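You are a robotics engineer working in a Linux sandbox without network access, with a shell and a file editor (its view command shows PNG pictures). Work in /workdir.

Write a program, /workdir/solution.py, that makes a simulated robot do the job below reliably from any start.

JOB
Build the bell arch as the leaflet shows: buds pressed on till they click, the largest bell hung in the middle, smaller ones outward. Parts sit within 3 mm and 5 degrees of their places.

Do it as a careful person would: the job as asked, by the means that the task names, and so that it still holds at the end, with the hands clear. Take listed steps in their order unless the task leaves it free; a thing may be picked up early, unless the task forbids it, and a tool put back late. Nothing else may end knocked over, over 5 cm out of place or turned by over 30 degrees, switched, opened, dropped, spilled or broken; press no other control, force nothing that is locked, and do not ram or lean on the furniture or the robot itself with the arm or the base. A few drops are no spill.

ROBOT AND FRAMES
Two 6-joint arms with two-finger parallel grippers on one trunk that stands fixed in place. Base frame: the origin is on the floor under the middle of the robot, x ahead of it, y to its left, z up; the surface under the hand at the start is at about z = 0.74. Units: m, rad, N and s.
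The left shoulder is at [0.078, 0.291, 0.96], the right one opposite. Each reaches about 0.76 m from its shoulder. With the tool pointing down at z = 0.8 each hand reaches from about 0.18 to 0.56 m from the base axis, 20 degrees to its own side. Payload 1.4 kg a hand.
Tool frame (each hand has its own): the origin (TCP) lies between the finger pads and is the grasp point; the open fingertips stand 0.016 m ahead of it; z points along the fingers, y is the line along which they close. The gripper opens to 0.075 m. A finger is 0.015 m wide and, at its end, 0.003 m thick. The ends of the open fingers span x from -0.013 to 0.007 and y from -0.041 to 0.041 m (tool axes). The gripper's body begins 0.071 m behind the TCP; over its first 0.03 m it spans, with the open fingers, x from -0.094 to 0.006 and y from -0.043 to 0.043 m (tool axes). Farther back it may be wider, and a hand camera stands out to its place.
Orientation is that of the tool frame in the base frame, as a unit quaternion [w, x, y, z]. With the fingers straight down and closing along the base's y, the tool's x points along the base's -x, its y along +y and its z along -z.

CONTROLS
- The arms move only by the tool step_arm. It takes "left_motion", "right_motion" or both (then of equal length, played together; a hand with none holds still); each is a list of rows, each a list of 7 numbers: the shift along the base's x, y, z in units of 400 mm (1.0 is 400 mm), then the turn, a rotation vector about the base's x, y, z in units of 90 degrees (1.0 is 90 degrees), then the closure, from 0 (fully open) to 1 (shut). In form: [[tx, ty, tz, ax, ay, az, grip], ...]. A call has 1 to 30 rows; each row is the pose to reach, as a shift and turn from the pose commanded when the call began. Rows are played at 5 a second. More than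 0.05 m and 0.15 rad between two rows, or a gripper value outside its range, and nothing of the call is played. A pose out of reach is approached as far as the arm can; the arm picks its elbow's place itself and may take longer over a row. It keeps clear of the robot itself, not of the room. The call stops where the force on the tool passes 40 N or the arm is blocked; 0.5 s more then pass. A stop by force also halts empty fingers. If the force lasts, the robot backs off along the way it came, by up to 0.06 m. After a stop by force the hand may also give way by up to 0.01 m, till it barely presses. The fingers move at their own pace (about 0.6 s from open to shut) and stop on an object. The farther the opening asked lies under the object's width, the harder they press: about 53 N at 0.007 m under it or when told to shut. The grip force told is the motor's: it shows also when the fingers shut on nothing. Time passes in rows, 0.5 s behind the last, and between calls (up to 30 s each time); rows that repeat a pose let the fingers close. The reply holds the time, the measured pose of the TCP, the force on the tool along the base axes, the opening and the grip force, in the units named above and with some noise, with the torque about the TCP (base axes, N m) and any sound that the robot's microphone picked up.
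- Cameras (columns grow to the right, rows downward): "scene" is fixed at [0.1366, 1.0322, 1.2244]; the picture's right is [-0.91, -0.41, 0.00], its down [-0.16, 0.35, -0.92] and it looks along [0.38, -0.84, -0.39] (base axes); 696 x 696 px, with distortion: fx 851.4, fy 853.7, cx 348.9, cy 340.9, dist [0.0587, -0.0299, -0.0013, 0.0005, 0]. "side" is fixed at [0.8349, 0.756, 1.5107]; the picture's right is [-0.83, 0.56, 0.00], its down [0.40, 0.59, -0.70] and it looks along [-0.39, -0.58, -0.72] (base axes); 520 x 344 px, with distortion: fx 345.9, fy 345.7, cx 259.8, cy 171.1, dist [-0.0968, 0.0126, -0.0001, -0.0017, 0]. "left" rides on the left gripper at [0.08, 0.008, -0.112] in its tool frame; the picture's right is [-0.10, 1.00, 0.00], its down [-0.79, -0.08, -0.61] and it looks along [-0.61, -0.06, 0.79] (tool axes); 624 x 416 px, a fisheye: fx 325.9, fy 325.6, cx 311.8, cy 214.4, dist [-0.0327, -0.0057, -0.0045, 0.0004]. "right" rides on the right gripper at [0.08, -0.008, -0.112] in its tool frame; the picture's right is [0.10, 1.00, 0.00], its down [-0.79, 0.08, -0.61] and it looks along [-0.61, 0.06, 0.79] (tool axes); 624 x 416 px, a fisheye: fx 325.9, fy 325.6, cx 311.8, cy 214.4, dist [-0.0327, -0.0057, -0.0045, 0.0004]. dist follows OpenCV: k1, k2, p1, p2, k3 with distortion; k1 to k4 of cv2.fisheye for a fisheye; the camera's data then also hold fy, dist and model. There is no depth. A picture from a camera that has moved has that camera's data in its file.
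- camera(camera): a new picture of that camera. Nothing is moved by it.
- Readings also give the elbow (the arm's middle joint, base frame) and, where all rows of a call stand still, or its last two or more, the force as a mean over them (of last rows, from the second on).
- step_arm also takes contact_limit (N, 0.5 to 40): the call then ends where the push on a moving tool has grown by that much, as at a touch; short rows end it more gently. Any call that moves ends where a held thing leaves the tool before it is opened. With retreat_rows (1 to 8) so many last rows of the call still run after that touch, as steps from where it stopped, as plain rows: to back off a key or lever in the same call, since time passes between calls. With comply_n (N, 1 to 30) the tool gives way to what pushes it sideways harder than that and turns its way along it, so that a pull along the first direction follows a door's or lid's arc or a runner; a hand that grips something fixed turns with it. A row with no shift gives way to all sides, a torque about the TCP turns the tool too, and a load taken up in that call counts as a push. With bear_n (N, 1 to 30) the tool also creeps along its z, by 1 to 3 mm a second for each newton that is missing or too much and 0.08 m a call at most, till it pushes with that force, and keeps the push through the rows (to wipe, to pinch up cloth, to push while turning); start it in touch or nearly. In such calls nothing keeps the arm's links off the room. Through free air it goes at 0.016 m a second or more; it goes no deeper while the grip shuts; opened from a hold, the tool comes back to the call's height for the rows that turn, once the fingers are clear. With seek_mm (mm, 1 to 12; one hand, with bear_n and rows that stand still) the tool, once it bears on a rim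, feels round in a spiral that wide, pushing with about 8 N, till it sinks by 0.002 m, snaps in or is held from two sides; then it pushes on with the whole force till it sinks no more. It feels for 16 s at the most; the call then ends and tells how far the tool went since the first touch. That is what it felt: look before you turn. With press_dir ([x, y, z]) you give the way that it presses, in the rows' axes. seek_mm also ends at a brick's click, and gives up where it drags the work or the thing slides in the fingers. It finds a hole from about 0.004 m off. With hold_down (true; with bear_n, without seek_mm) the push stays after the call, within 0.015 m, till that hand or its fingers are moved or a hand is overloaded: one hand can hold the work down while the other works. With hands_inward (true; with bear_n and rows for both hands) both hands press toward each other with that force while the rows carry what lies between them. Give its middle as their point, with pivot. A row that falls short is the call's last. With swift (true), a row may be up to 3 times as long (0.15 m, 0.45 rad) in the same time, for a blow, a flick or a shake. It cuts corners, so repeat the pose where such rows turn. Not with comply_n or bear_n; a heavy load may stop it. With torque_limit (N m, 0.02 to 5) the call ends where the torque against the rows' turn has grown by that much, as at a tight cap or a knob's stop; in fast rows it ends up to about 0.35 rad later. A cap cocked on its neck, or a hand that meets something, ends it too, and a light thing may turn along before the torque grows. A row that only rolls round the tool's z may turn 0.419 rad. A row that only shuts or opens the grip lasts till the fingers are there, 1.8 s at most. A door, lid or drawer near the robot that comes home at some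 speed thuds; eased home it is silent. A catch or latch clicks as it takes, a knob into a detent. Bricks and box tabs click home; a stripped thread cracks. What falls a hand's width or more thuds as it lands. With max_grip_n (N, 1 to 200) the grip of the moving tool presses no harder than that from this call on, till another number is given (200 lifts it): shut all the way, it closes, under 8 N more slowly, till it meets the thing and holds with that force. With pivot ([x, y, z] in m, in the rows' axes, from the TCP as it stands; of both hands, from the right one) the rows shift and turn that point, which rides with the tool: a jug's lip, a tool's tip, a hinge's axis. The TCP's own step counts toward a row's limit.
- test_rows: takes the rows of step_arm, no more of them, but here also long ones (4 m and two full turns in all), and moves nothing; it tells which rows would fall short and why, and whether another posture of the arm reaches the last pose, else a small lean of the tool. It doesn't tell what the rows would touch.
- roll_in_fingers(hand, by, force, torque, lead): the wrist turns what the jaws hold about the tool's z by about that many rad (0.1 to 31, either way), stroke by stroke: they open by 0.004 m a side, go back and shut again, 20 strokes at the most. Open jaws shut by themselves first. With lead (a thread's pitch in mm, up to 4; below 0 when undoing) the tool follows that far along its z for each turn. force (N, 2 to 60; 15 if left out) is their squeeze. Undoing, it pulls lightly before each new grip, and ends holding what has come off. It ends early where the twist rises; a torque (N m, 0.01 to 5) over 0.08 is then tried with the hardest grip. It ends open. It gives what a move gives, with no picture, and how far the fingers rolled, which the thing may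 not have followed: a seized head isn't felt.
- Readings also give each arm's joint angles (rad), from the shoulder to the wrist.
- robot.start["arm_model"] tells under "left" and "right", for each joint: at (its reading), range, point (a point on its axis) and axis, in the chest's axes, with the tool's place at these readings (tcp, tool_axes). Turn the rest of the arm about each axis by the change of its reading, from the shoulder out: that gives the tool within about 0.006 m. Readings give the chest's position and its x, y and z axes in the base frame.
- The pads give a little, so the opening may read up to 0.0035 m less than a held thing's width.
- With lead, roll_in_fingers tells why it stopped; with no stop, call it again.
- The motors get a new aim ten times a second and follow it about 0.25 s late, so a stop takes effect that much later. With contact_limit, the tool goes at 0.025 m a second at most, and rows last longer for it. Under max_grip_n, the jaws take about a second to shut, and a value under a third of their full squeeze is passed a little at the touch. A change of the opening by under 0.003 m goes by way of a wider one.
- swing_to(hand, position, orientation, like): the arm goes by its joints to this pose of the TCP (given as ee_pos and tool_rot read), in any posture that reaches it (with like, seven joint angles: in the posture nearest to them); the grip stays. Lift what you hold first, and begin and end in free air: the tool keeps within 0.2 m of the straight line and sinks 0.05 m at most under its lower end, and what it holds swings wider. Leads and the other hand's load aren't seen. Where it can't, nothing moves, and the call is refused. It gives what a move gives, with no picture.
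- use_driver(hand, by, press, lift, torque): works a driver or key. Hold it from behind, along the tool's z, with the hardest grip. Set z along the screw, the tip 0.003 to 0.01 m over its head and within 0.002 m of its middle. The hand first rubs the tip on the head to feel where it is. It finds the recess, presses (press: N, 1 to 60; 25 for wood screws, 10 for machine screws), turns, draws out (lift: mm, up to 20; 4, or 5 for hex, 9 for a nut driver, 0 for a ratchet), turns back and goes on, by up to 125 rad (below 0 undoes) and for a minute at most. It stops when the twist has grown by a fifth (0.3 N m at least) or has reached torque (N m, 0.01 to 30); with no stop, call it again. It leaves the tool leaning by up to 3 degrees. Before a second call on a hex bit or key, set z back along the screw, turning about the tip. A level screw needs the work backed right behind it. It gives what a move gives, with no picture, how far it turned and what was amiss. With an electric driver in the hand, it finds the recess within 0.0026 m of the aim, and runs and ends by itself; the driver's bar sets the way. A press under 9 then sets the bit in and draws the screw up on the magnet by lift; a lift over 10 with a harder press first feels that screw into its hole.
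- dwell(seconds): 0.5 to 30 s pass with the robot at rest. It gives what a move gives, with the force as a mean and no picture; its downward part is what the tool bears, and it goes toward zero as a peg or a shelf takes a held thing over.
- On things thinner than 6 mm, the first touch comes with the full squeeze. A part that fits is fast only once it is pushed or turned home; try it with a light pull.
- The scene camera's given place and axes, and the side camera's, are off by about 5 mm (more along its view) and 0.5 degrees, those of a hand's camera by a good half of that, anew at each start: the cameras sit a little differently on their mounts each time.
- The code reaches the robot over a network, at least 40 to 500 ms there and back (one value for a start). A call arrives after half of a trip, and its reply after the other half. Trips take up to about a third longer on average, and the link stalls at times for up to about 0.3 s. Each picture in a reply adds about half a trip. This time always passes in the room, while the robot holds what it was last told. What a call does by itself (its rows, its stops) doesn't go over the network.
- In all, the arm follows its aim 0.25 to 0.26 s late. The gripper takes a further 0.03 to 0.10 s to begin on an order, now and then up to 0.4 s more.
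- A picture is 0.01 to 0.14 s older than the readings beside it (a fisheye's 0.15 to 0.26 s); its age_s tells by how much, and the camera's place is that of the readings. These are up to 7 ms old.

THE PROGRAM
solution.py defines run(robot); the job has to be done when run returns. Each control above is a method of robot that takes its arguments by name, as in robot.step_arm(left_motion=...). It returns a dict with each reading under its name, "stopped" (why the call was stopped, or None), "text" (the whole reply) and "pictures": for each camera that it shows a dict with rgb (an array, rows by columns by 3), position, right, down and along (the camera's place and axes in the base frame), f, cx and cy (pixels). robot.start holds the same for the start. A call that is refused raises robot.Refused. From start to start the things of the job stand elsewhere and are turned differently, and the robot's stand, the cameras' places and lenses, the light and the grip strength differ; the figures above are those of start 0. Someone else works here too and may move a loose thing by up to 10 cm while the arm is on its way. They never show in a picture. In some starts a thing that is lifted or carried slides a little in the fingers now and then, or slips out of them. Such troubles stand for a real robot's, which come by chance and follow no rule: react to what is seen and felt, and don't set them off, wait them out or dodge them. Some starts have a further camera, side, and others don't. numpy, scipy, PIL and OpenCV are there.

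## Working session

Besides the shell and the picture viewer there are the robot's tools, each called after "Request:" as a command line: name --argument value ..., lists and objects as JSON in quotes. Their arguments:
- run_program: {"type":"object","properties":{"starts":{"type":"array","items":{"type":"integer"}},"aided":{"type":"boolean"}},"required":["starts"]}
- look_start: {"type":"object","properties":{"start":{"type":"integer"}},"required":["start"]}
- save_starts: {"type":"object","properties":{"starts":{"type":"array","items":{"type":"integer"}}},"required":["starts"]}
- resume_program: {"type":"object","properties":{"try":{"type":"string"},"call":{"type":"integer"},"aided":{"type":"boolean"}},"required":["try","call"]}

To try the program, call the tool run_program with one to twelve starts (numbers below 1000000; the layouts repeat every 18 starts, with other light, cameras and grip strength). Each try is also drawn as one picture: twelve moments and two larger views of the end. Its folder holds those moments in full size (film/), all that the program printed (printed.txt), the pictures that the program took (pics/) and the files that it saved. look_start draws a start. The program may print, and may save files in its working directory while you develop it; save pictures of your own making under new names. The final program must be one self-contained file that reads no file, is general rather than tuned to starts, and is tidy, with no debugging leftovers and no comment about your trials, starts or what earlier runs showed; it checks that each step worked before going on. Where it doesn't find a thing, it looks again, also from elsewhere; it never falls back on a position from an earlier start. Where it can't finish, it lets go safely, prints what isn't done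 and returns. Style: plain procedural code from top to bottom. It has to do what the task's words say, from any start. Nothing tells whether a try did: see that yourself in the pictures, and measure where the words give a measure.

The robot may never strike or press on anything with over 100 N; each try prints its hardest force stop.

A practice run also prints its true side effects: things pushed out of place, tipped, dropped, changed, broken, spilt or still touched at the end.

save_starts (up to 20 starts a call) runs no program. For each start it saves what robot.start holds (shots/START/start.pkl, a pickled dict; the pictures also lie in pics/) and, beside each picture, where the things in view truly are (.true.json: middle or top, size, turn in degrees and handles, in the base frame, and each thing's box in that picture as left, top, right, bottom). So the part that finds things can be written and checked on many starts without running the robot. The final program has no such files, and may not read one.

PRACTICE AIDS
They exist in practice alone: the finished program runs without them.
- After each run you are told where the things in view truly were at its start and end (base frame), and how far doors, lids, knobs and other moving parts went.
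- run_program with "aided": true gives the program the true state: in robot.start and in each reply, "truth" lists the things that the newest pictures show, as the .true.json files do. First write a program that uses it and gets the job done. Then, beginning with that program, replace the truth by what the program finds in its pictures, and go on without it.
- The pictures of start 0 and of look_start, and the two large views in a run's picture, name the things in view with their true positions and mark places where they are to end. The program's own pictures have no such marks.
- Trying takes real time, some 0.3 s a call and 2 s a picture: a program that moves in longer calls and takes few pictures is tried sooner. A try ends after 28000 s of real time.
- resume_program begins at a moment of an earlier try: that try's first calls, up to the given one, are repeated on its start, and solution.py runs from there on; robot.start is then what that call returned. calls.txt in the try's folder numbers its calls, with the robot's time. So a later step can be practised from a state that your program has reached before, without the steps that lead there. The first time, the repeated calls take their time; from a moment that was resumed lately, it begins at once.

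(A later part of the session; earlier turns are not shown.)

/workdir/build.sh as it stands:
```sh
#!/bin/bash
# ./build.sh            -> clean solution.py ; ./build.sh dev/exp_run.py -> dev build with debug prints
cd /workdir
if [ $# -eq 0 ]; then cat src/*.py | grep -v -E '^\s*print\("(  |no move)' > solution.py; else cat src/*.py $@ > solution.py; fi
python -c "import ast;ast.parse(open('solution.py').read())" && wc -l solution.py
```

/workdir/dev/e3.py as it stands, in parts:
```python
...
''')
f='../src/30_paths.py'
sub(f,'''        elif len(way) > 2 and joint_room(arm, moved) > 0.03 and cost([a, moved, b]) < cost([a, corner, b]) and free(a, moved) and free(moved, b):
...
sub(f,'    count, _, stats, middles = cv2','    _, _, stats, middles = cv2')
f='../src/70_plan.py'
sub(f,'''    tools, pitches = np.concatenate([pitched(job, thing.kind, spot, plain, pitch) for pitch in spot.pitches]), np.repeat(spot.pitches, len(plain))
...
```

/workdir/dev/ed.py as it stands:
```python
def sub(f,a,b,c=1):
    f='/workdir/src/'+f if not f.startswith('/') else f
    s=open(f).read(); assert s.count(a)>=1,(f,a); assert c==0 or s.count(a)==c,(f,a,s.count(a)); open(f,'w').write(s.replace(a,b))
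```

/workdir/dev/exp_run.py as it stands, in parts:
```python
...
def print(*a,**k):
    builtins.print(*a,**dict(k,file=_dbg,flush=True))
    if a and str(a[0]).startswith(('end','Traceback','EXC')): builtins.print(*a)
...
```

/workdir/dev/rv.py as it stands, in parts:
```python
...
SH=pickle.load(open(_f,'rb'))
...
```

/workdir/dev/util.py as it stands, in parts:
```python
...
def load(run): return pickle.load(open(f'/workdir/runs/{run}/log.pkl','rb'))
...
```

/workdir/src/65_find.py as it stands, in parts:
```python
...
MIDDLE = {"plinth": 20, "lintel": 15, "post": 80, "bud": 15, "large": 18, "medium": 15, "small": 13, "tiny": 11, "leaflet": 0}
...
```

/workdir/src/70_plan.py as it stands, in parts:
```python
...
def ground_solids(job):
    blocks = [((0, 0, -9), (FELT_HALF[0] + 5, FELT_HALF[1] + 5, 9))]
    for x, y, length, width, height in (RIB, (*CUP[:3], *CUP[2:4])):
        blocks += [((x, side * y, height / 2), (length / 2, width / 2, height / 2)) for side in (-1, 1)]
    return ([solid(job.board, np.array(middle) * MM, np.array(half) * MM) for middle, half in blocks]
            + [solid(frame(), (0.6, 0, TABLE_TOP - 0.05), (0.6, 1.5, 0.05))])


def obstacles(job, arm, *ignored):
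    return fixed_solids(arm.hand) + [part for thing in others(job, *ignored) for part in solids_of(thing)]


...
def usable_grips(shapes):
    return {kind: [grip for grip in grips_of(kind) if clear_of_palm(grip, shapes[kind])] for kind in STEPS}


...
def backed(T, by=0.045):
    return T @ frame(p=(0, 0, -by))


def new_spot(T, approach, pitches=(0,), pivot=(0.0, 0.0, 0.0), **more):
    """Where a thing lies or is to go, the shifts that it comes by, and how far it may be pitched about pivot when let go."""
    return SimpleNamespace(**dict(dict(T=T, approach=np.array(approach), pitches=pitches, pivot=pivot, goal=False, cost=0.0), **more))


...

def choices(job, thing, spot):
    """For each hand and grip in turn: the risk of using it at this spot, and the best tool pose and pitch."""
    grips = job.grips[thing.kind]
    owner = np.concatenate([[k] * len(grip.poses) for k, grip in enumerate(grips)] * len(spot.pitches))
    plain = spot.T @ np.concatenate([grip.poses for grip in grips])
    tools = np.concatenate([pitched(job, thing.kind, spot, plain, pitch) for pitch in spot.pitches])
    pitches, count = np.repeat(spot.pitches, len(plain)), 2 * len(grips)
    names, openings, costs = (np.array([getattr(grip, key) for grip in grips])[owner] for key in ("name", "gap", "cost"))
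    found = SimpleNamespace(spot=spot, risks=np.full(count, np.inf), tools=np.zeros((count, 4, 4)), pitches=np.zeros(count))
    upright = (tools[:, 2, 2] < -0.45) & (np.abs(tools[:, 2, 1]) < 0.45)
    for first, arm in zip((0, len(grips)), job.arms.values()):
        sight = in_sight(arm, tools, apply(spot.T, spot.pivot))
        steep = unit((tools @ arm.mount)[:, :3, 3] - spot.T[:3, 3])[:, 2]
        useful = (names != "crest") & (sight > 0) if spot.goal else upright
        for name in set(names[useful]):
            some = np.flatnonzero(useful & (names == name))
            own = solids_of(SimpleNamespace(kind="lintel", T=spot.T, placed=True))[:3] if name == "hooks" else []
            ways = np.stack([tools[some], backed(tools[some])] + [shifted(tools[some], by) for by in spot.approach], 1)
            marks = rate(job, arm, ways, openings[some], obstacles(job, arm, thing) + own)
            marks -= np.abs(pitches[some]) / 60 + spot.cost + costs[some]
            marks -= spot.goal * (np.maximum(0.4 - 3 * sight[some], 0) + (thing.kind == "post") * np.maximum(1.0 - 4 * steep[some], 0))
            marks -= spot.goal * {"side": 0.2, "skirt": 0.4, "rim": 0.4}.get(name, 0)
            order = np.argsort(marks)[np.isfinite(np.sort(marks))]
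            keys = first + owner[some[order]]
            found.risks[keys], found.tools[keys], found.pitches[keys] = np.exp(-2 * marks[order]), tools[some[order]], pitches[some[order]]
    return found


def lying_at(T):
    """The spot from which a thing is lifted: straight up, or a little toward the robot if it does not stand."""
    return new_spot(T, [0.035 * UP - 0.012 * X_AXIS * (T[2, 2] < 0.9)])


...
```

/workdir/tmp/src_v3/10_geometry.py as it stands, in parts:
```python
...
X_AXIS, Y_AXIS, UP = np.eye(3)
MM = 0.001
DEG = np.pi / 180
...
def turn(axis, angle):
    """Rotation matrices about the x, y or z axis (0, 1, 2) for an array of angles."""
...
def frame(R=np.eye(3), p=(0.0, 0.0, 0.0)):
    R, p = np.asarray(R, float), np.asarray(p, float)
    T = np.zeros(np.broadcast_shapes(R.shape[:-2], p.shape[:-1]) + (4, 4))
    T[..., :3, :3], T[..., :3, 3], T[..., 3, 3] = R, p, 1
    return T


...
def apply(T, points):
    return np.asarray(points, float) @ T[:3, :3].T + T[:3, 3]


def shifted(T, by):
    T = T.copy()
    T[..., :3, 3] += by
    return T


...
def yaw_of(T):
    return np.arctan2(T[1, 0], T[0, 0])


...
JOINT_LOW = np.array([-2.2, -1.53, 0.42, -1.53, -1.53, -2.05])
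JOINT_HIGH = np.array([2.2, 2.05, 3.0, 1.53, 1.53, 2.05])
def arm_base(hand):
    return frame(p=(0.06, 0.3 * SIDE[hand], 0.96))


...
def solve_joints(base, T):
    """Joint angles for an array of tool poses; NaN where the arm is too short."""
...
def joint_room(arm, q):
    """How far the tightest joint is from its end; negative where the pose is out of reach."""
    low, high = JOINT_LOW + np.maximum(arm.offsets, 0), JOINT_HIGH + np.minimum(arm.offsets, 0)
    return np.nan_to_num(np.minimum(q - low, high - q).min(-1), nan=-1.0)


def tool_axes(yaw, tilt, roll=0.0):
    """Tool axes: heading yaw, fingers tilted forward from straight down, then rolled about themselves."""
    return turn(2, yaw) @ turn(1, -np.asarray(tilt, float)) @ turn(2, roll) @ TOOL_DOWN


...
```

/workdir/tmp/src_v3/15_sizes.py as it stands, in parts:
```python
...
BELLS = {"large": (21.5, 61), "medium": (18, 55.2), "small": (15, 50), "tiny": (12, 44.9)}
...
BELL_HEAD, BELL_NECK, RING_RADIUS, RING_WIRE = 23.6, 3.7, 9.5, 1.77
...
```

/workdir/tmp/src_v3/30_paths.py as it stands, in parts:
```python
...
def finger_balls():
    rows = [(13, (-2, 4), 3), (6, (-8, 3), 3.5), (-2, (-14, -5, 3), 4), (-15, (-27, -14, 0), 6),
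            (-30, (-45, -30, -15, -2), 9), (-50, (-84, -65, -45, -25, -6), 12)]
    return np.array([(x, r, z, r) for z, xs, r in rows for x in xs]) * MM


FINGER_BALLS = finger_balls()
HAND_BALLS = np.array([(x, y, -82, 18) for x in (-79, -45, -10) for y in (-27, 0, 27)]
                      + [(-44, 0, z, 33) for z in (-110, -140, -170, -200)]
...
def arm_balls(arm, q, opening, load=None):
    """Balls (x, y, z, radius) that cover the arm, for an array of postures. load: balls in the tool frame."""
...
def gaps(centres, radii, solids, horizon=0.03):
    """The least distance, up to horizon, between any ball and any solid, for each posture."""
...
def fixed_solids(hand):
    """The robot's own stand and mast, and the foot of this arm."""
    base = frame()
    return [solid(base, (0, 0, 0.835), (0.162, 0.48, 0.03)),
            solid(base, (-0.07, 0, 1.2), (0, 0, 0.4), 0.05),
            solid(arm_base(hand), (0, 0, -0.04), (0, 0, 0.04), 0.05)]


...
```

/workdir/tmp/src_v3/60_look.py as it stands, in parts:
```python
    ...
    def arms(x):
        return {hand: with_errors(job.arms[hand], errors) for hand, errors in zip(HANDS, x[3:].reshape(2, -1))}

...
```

```bash
cd /workdir/dev && tail -12 ../runs/026_start201/dbg.txt | grep '^#'; grep '^#' ../runs/026_start201/dbg.txt | tail -5; cat > t131.py <<'EOF'
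from rv import *
st=pickle.load(open('/workdir/runs/026_start201/state514.pkl','rb'))
job=SimpleNamespace(shapes=SH,grips=usable_grips(SH),**st)
bell=[t for t in job.things if t.kind=='tiny' and not t.placed]; print(len(bell),[ (b.T[:3,3],yaw_of(b.T)/DEG) for b in bell]); bell=bell[0]
print([(g.name,g.tilt) for g in job.grips['tiny'] if g.name=='ring'], sorted({g.tilt for g in job.grips['tiny'] if g.name=='skirt'}))
z=bell.T[2,3]
for x in (0.175,0.185,0.195,0.205):
  for y in (-0.188,-0.22,-0.25,-0.276,-0.30,-0.33,-0.36):
    out=[]
    for yaw in (-117,-90,-45,0):
        bell.T=frame(turn(2,yaw*DEG),(x,y,z))
        c=choices(job,bell,lying_at(bell.T)); k=np.argmin(c.risks); g=job.grips['tiny'][k%len(job.grips['tiny'])]
        out.append(f"{c.risks[k]:.2f}{g.name[0]}{g.tilt}" if np.isfinite(c.risks[k]) else '-')
    print(x,y,out)
EOF
time python t131.py
```

```text
#475 t874 r1574 tiny rest right skirt -20 p0.0 m1.5 from [ 182. -188.  769.]
#494 t941 r1659 tiny goal 3 left ring 40 p0.0 m0.4 from [ 268. -150.  771.]
#506 t969 r1692 tiny goal 3 left ring 40 p0.0 m0.5 from [ 268. -149.  772.]
#514 t987 r1713 tiny goal 3 left ring 30 p-12.0 m0.5 from [267. -81. 769.]
#541 upright
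1 [(array([ 0.27, -0.08,  0.76]), np.float64(89.40067879699284))]
[('ring', -20), ('ring', -10), ('ring', 0), ('ring', 10), ('ring', 20), ('ring', 30), ('ring', 40)] [-135, -128, -121, -114, -107, -100, -93, -86, -79, -72, -65, -58, -51, -44, -37, -28, -20, 0, 15, 30, 44, 51, 58, 65, 72, 79, 86, 93, 100, 107, 114, 121, 128, 135, 142, 149]
0.175 -0.188 ['-', '-', '-', '-']
0.175 -0.22 ['-', '-', '-', '-']
0.175 -0.25 ['-', '-', '-', '-']
0.175 -0.276 ['-', '-', '-', '-']
0.175 -0.3 ['-', '-', '-', '-']
0.175 -0.33 ['-', '-', '-', '-']
0.175 -0.36 ['-', '-', '-', '-']
0.185 -0.188 ['0.93s0', '1.19s0', '0.88s0', '0.25r0']
0.185 -0.22 ['0.87s-20', '0.90s-20', '0.67s-20', '0.28r0']
0.185 -0.25 ['0.94s-20', '0.98s-28', '0.73s-28', '0.54s-28']
0.185 -0.276 ['0.98s-28', '1.02s-28', '0.75s-28', '0.56s-28']
0.185 -0.3 ['1.01s-28', '1.04s-28', '0.77s-28', '0.57s-28']
0.185 -0.33 ['1.10s-28', '1.11s-28', '0.82s-28', '0.61s-28']
0.185 -0.36 ['1.17s-28', '1.18s-28', '0.87s-28', '0.59r-10']
0.195 -0.188 ['0.31s-20', '0.33s-20', '0.32s-20', '0.09r0']
0.195 -0.22 ['0.24s-28', '0.30s-28', '0.22s-28', '0.09r0']
0.195 -0.25 ['0.23s-28', '0.29s-28', '0.21s-28', '0.11r-20']
0.195 -0.276 ['0.23s-28', '0.28s-28', '0.21s-28', '0.11r-20']
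0.195 -0.3 ['0.22s-28', '0.27s-28', '0.20s-28', '0.11r-20']
0.195 -0.33 ['0.23s-28', '0.28s-28', '0.21s-28', '0.12r-20']
0.195 -0.36 ['0.24s-28', '0.29s-28', '0.21s-28', '0.11r-10']
0.205 -0.188 ['0.23r-20', '0.27s-28', '0.20s-28', '0.09r0']
0.205 -0.22 ['0.24s-28', '0.26s-28', '0.20s-28', '0.09r0']
0.205 -0.25 ['0.20s-28', '0.25s-28', '0.19s-28', '0.10r-10']
0.205 -0.276 ['0.19s-20', '0.23s-28', '0.18s-28', '0.11r-20']
0.205 -0.3 ['0.20s-28', '0.24s-28', '0.18s-28', '0.10r-20']
0.205 -0.33 ['0.20s-28', '0.24s-28', '0.17s-28', '0.11r-20']
0.205 -0.36 ['0.21s-28', '0.23s-37', '0.17s-37', '0.10r-10']
real	0m4.226s
user	0m4.009s
sys	0m0.140s
```

```bash
cd /workdir/dev && cat > t132.py <<'EOF'
from rv import *
st=pickle.load(open('/workdir/runs/026_start201/state514.pkl','rb'))
job=SimpleNamespace(shapes=SH,grips=usable_grips(SH),**st)
bell=[t for t in job.things if t.kind=='tiny' and not t.placed][0]; z=bell.T[2,3]
arm=job.arms['right']; print('offsets',arm.offsets/DEG, arm.base[:3,3], z, BELLS, BELL_HEAD)
for x in (0.183,0.181,0.179,0.177):
    bell.T=frame(turn(2,-117*DEG),(x,-0.276,z)); print(x,choices(job,bell,lying_at(bell.T)).risks.min())
body=BELLS['tiny'][1]-BELL_HEAD
for x,y in ((0.18,-0.276),(0.175,-0.276),(0.175,-0.188)):
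  bell.T=frame(turn(2,-117*DEG),(x,y,z)); print(x,y)
  for yaw in (0,15,30,-15):
   for tilt in (0,-10,-20,-28,-37,-44,-51,-58):
    R=tool_axes(yaw*DEG,tilt*DEG); T=frame(R,apply(bell.T,0.5*body*MM*UP)-R@(-0.001,0,0.0115))
    ways=np.stack([T,backed(T),shifted(T,0.035*UP)]); q=solve_joints(arm.base,ways)
    c,r=arm_balls(arm,q,np.full(3,0.043)); cr=arm_balls(SimpleNamespace(base=arm_base('right')),q-arm.offsets,np.full(3,0.043))
    if yaw==0 or tilt in(-28,-44): print(' ',yaw,tilt,'room',joint_room(arm,q),np.argmin(np.minimum(q-JOINT_LOW,JOINT_HIGH-q),1),'ground',gaps(c,r-0.003*(r<0.0037)+0.006*(r>0.015),ground_solids(job))*1000,'obs',gaps(c,r,obstacles(job,arm,bell))*1000,'read',gaps(*cr,fixed_solids('right'))*1000)
EOF
python t132.py
```

```text
offsets [-0.22  0.48 -0.24 -1.94  1.49 -0.53] [ 0.05 -0.3   0.97] 0.7580738796699845 {'large': (21.5, 61), 'medium': (18, 55.2), 'small': (15, 50), 'tiny': (12, 44.9)} 23.6
0.183 1.3595504692590439
0.181 inf
0.179 inf
0.177 inf
0.18 -0.276
  0 0 room [0.24 0.33 0.3 ] [2 2 2] ground [ 9.22 30.   30.  ] obs [-31.8 -31.8 -31.8] read [-31.93 -31.47 -31.57]
  0 -10 room [0.4  0.49 0.44] [2 2 2] ground [ 9.07 30.   30.  ] obs [-10.82  -3.58 -10.82] read [-10.16  -2.42  -9.76]
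  0 -20 room [0.56 0.65 0.58] [2 2 2] ground [ 8.97 30.   30.  ] obs [13.81 25.18  9.83] read [15.47 19.74  5.62]
  0 -28 room [0.68 0.54 0.6 ] [2 3 3] ground [ 8.93 30.   30.  ] obs [26.06 30.    9.88] read [23.61 26.17  5.43]
  0 -37 room [0.6  0.41 0.48] [3 3 3] ground [-2.11 30.   30.  ] obs [28.54 30.   10.1 ] read [27.16 30.    6.14]
  0 -44 room [0.49 0.31 0.39] [3 3 3] ground [-14.69  17.68  20.31] obs [30.   30.   10.36] read [28.6  30.    7.21]
  0 -51 room [0.38 0.2  0.29] [3 3 3] ground [-15.05   1.24   7.92] obs [30.   30.   10.69] read [30.   30.    8.47]
  0 -58 room [0.27 0.09 0.2 ] [3 3 3] ground [-39.82 -15.99  -4.82] obs [30.   30.   11.08] read [30.   30.    9.89]
  15 -28 room [0.69 0.53 0.59] [2 3 3] ground [ 8.93 30.   30.  ] obs [19.3  24.12  3.72] read [17.9  20.41  0.6 ]
  15 -44 room [0.48 0.3  0.38] [3 3 3] ground [-14.69  17.68  20.31] obs [25.64 30.    4.18] read [24.75 30.    2.31]
  30 -28 room [0.67 0.55 0.6 ] [2 3 3] ground [ 8.93 30.   30.  ] obs [11.39 16.61 -1.66] read [ 9.47 14.12 -1.39]
  30 -44 room [0.5  0.32 0.39] [3 3 3] ground [-14.69  17.68  20.31] obs [14.71 -2.3  -1.27] read [19.36 25.29 -1.82]
  -15 -28 room [0.65 0.56 0.62] [2 3 3] ground [ 8.93 30.   30.  ] obs [19.3  24.12  3.72] read [17.36 19.5  -0.14]
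  -15 -44 room [0.52 0.34 0.41] [3 3 3] ground [-14.69  17.68  20.31] obs [25.64 30.    4.18] read [24.38 30.    1.25]
0.175 -0.276
  0 0 room [0.22 0.31 0.29] [2 2 2] ground [ 9.22 30.   30.  ] obs [-35.62 -35.62 -35.62] read [-35.71 -35.28 -35.38]
  0 -10 room [0.38 0.47 0.42] [2 2 2] ground [ 9.07 30.   30.  ] obs [-15.37  -8.23 -15.37] read [-14.7   -7.07 -14.31]
  0 -20 room [0.53 0.64 0.56] [2 2 2] ground [ 8.97 30.   30.  ] obs [ 9.03 20.18  4.85] read [10.69 14.75  1.8 ]
  0 -28 room [0.66 0.55 0.61] [2 3 3] ground [ 8.93 30.   30.  ] obs [21.51 26.01  4.89] read [19.46 21.17  1.  ]
  0 -37 room [0.61 0.42 0.49] [3 3 3] ground [-2.11 30.   30.  ] obs [25.23 30.    5.1 ] read [23.62 28.22  1.16]
  0 -44 room [0.51 0.32 0.4 ] [3 3 3] ground [-14.69  17.68  20.31] obs [26.76 30.    5.36] read [25.52 30.    2.2 ]
  0 -51 room [0.4  0.22 0.31] [3 3 3] ground [-15.05   1.24   7.92] obs [28.38 30.    5.69] read [27.06 30.    3.47]
  0 -58 room [0.29 0.11 0.21] [3 3 3] ground [-39.82 -15.98  -4.82] obs [30.   30.    6.08] read [28.89 30.    4.88]
  15 -28 room [0.67 0.54 0.6 ] [2 3 3] ground [ 8.93 30.   30.  ] obs [15.08 19.12 -1.27] read [12.96 15.42 -1.46]
  15 -44 room [0.5  0.32 0.39] [3 3 3] ground [-14.69  17.68  20.31] obs [22.29 29.41 -0.82] read [21.36 27.54 -2.69]
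  30 -28 room [0.65 0.55 0.61] [2 3 3] ground [ 8.93 30.   30.  ] obs [ 6.39 11.61 -3.82] read [ 4.56  9.15 -6.23]
  30 -44 room [0.51 0.33 0.41] [3 3 3] ground [-14.69  17.68  20.31] obs [14.54 -2.45 -4.12] read [15.19 20.31 -4.76]
  -15 -28 room [0.63 0.57 0.63] [2 3 2] ground [ 8.93 30.   30.  ] obs [15.08 19.12 -1.27] read [12.76 14.49 -2.27]
  -15 -44 room [0.53 0.35 0.43] [3 3 3] ground [-14.69  17.68  20.31] obs [22.29 29.41 -0.82] read [20.93 26.51 -3.75]
0.175 -0.188
  0 0 room [0.36 0.43 0.41] [2 2 2] ground [ 9.22 30.   30.  ] obs [4. 5. 5.] read [2.8  2.07 2.3 ]
  0 -10 room [0.5  0.58 0.54] [2 2 2] ground [ 9.07 30.   30.  ] obs [12.19 12.63  5.04] read [9.39 8.99 3.27]
  0 -20 room [0.64 0.65 0.67] [2 3 2] ground [ 8.97 30.   30.  ] obs [17.83  3.09  4.85] read [16.25 16.33  3.69]
  0 -28 room [0.73 0.54 0.6 ] [2 3 3] ground [ 8.93 30.   30.  ] obs [12.3  -5.48  4.5 ] read [21.07 22.29  2.9 ]
  0 -37 room [0.59 0.4  0.48] [3 3 3] ground [-2.11 30.   30.  ] obs [7.59 3.62 5.1 ] read [24.86 28.92  2.34]
  0 -44 room [0.48 0.3  0.38] [3 3 3] ground [-14.69  17.68  20.31] obs [2.84 4.52 5.36] read [26.73 30.    2.73]
  0 -51 room [0.36 0.18 0.28] [3 3 3] ground [-22.54   1.24   7.92] obs [-0.77  6.05 -0.5 ] read [28.12 30.    3.69]
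  0 -58 room [0.25 0.07 0.18] [3 3 3] ground [-41.09 -26.76 -15.35] obs [-4.69  1.    1.25] read [29.69 30.    4.88]
  15 -28 room [0.68 0.49 0.55] [3 3 3] ground [ 8.93 30.   30.  ] obs [ -3.52 -24.87  -3.76] read [14.1  16.66 -0.14]
  15 -44 room [0.41 0.23 0.32] [3 3 3] ground [-14.69  17.68  20.31] obs [-24.77 -47.15 -24.96] read [22.29 28.13 -2.07]
  30 -28 room [0.65 0.46 0.52] [3 3 3] ground [ 8.93 30.   30.  ] obs [-16.26 -34.47 -16.5 ] read [ 5.75 10.48 -4.83]
  30 -44 room [0.37 0.2  0.28] [3 3 3] ground [-14.69  17.68  20.31] obs [-32.68 -31.48 -18.59] read [15.85 20.97 -4.09]
  -15 -28 room [0.68 0.6  0.66] [2 3 2] ground [ 8.93 30.   30.  ] obs [15.08 19.12 -1.27] read [13.62 15.41 -1.24]
  -15 -44 room [0.57 0.38 0.46] [3 3 3] ground [-14.69  17.68  20.31] obs [22.29 29.41 -0.82] read [21.81 26.79 -2.81]
```

```bash
cd /workdir && rm -rf tmp/src_v3final && cp -r src tmp/src_v3final && python - <<'EOF'
import sys; sys.path.insert(0,'dev')
from ed import sub
sub('70_plan.py','''    """The spot from which a thing is lifted: straight up, or a little toward the robot if it does not stand."""
    return new_spot(T, [0.035 * UP - 0.012 * X_AXIS * (T[2, 2] < 0.9)])
''','''    """The spot from which a thing is lifted: up, a little toward the robot if it does not stand, but clear of the robot's stand."""
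    ahead = max(-0.012 * (T[2, 2] < 0.9), min(STAND_EDGE + 0.04 - T[0, 3], 0.03))
    return new_spot(T, [0.035 * UP + ahead * X_AXIS])
''')
sub('30_paths.py','''(0.162, 0.48, 0.03)''','''(STAND_EDGE, 0.48, 0.03)''')
sub('30_paths.py','''FINGER_BALLS = finger_balls()
''','''STAND_EDGE = 0.162
FINGER_BALLS = finger_balls()
''')
sub('70_plan.py','''def choices(job, thing, spot):
''','''def behind_stand(arm, tools, point):
    """Whether the robot's stand hides a point from the hand's camera as it comes up to each of these tool poses."""
    eyes = (backed(tools, 0.07) @ arm.mount)[:, None, :3, 3]
    return gaps(point + (eyes - point) * np.linspace(0, 1, 25)[:, None], 0.0, fixed_solids(arm.hand)) < 0.002


def choices(job, thing, spot):
''')
sub('70_plan.py','''            marks -= np.abs(pitches[some]) / 60 + spot.cost + costs[some]
''','''            marks -= np.abs(pitches[some]) / 60 + spot.cost + costs[some]
            marks -= 0.6 * behind_stand(arm, tools[some], apply(spot.T, MIDDLE[thing.kind] * MM * UP))
''')
EOF
grep -n "0\.162\|162" src/*.py; cd dev; sed -i 's/for x in (0.175,0.185,0.195,0.205)/for x in (0.165,0.172,0.18,0.186,0.195,0.205)/; s/for y in (-0.188,-0.22,-0.25,-0.276,-0.30,-0.33,-0.36)/for y in (-0.02,-0.11,-0.188,-0.276,-0.33)/' t131.py; time python t131.py; cat t24.py | head -30
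```

```text
src/30_paths.py:11:STAND_EDGE = 0.162
src/70_plan.py:12:    return {"post": [((0, 0, 10), (7, 10)), ((0, 0, 82), (14.5, 63)), ((0, 0, 162), (5, 17))],
1 [(array([ 0.27, -0.08,  0.76]), np.float64(89.40067879699284))]
[('ring', -20), ('ring', -10), ('ring', 0), ('ring', 10), ('ring', 20), ('ring', 30), ('ring', 40)] [-135, -128, -121, -114, -107, -100, -93, -86, -79, -72, -65, -58, -51, -44, -37, -28, -20, 0, 15, 30, 44, 51, 58, 65, 72, 79, 86, 93, 100, 107, 114, 121, 128, 135, 142, 149]
0.165 -0.02 ['-', '-', '-', '-']
0.165 -0.11 ['1.94s-28', '1.55s-28', '1.15s-28', '0.85s-28']
0.165 -0.188 ['-', '-', '-', '-']
0.165 -0.276 ['0.97s-28', '0.94s-28', '0.69s-28', '0.51s-28']
0.165 -0.33 ['1.05s-28', '1.00s-28', '0.74s-28', '0.55s-28']
0.172 -0.02 ['-', '-', '-', '2.03r-10']
0.172 -0.11 ['0.30s-20', '0.45s-20', '0.33s-20', '0.25s-20']
0.172 -0.188 ['0.70s-28', '0.97s-28', '0.72s-28', '0.65s-28']
0.172 -0.276 ['0.31s-28', '0.32s-28', '0.24s-28', '0.18s-28']
0.172 -0.33 ['0.36s-28', '0.37s-28', '0.27s-28', '0.20s-28']
0.18 -0.02 ['1.13s-20', '1.28s-20', '0.95s-20', '0.55r-10']
0.18 -0.11 ['0.30s-20', '0.42s-20', '0.31s-20', '0.21r-20']
0.18 -0.188 ['0.29s-28', '0.29s-28', '0.21s-28', '0.19s-28']
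0.18 -0.276 ['0.23s-28', '0.25s-28', '0.21s-28', '0.15s-28']
0.18 -0.33 ['0.23s-28', '0.28s-28', '0.21s-28', '0.15s-28']
0.186 -0.02 ['1.05s-20', '0.51s-20', '0.38s-20', '0.14r-10']
0.186 -0.11 ['0.31s-20', '0.46s-20', '0.34s-20', '0.12r-10']
0.186 -0.188 ['0.28s-28', '0.29s-28', '0.21s-28', '0.13r-10']
0.186 -0.276 ['0.21s-28', '0.25s-28', '0.20s-28', '0.15s-28']
0.186 -0.33 ['0.22s-28', '0.25s-28', '0.18s-28', '0.15s-28']
0.195 -0.02 ['0.49s-20', '0.46s-20', '0.27r-10', '0.32r0']
0.195 -0.11 ['0.63s-20', '0.53s-20', '0.39s-20', '0.12r-10']
0.195 -0.188 ['0.27s-20', '0.29s-28', '0.21s-28', '0.10r-10']
0.195 -0.276 ['0.21s-28', '0.24s-28', '0.20s-28', '0.11r-20']
0.195 -0.33 ['0.22s-28', '0.25s-28', '0.18s-28', '0.11r-20']
0.205 -0.02 ['0.26r-20', '0.28s-20', '0.10r-10', '0.10r0']
0.205 -0.11 ['0.19r-20', '0.49s-20', '0.13r0', '0.09r0']
0.205 -0.188 ['0.23r-20', '0.27s-28', '0.20s-28', '0.09r0']
0.205 -0.276 ['0.19s-20', '0.23s-28', '0.18s-28', '0.11r-20']
0.205 -0.33 ['0.20s-28', '0.24s-28', '0.17s-28', '0.11r-20']
from top import *
def label(m):
    g=m.grip; return f"{m.thing.kind[:2]}{'' if m.spot.goal else '~' if m.spot.T[2,2]>.9 else '_'}{m.hand[0].upper()}{g.name[0]}{g.tilt}"+(f'p{m.pitch:.0f}' if m.pitch else '')+(f'({m.risk:.1f})' if m.risk>.6 else '')
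def simulate(n,job=None,until=None):
    job=job or load_world(n); out=[]; t0=time.time()
    for kind in STEPS:
        if kind==until: return job
        for it in range(12):
            if all(t.placed for t in things_of(job,kind)): break
            m=next_move(job,kind)
            if m is None:
                t=[t for t in things_of(job,kind) if not t.placed][0]; g=goals_of(job,kind)[0]
                out.append(f'{kind}:FAIL(take{np.isfinite(choices(job,t,lying_at(t.T)).risks).sum()},leave{np.isfinite(choices(job,t,g).risks).sum()})'); t.T,t.placed,t.slot=g.T,True,g.slot; continue
            out.append(label(m)); m.thing.T=m.spot.T; m.thing.moves+=1
            if m.spot.goal: m.thing.placed,m.thing.slot=True,m.spot.slot
    print(n,f'{time.time()-t0:.0f}s',*out,flush=True)
if __name__=='__main__':
    for n in [int(a) for a in sys.argv[1:]]: simulate(n)
real	0m4.438s
user	0m4.287s
sys	0m0.125s
```

```bash
cd /workdir/dev && (SRC=/workdir/tmp/src_v3final timeout 280 python t24.py 0 1 3 4 5 6 8 9 10 11 16 17 15 13 12 2 > ../tmp/old.txt 2>&1 & timeout 280 python t24.py 0 1 3 4 5 6 8 9 10 11 16 17 15 13 12 2 > ../tmp/new.txt 2>&1; wait); python - <<'EOF'
o=[l.split() for l in open('../tmp/old.txt')]; n=[l.split() for l in open('../tmp/new.txt')]
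print(len(o),len(n))
for a,b in zip(o,n):
    if a[2:]!=b[2:]: print('old',*a); print('new',*b)
    else: print('same',a[0],a[1],b[1],[w for w in a if 'FAIL' in w])
EOF
```

```text
2 2
same 0 111s 113s []
same 1 97s 98s []
```

```bash
cd /workdir && ./build.sh && python dev/unused.py; awk 'length>140' solution.py | wc -l; cp solution.py tmp/solution_v4.py; diff tmp/solution_v3.py solution.py
```

```text
2521 solution.py
undefined []
attrs only stored set()
key once _motion
0
373a374
> STAND_EDGE = 0.162
418c419
<     return [solid(base, (0, 0, 0.835), (0.162, 0.48, 0.03)),
---
>     return [solid(base, (0, 0, 0.835), (STAND_EDGE, 0.48, 0.03)),
1493a1495,1500
> def behind_stand(arm, tools, point):
>     """Whether the robot's stand hides a point from the hand's camera as it comes up to each of these tool poses."""
>     eyes = (backed(tools, 0.07) @ arm.mount)[:, None, :3, 3]
>     return gaps(point + (eyes - point) * np.linspace(0, 1, 25)[:, None], 0.0, fixed_solids(arm.hand)) < 0.002
> 
> 
1513a1521
>             marks -= 0.6 * behind_stand(arm, tools[some], apply(spot.T, MIDDLE[thing.kind] * MM * UP))
1523,1524c1531,1533
<     """The spot from which a thing is lifted: straight up, or a little toward the robot if it does not stand."""
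<     return new_spot(T, [0.035 * UP - 0.012 * X_AXIS * (T[2, 2] < 0.9)])
---
>     """The spot from which a thing is lifted: up, a little toward the robot if it does not stand, but clear of the robot's stand."""
>     ahead = max(-0.012 * (T[2, 2] < 0.9), min(STAND_EDGE + 0.04 - T[0, 3], 0.03))
>     return new_spot(T, [0.035 * UP + ahead * X_AXIS])
```

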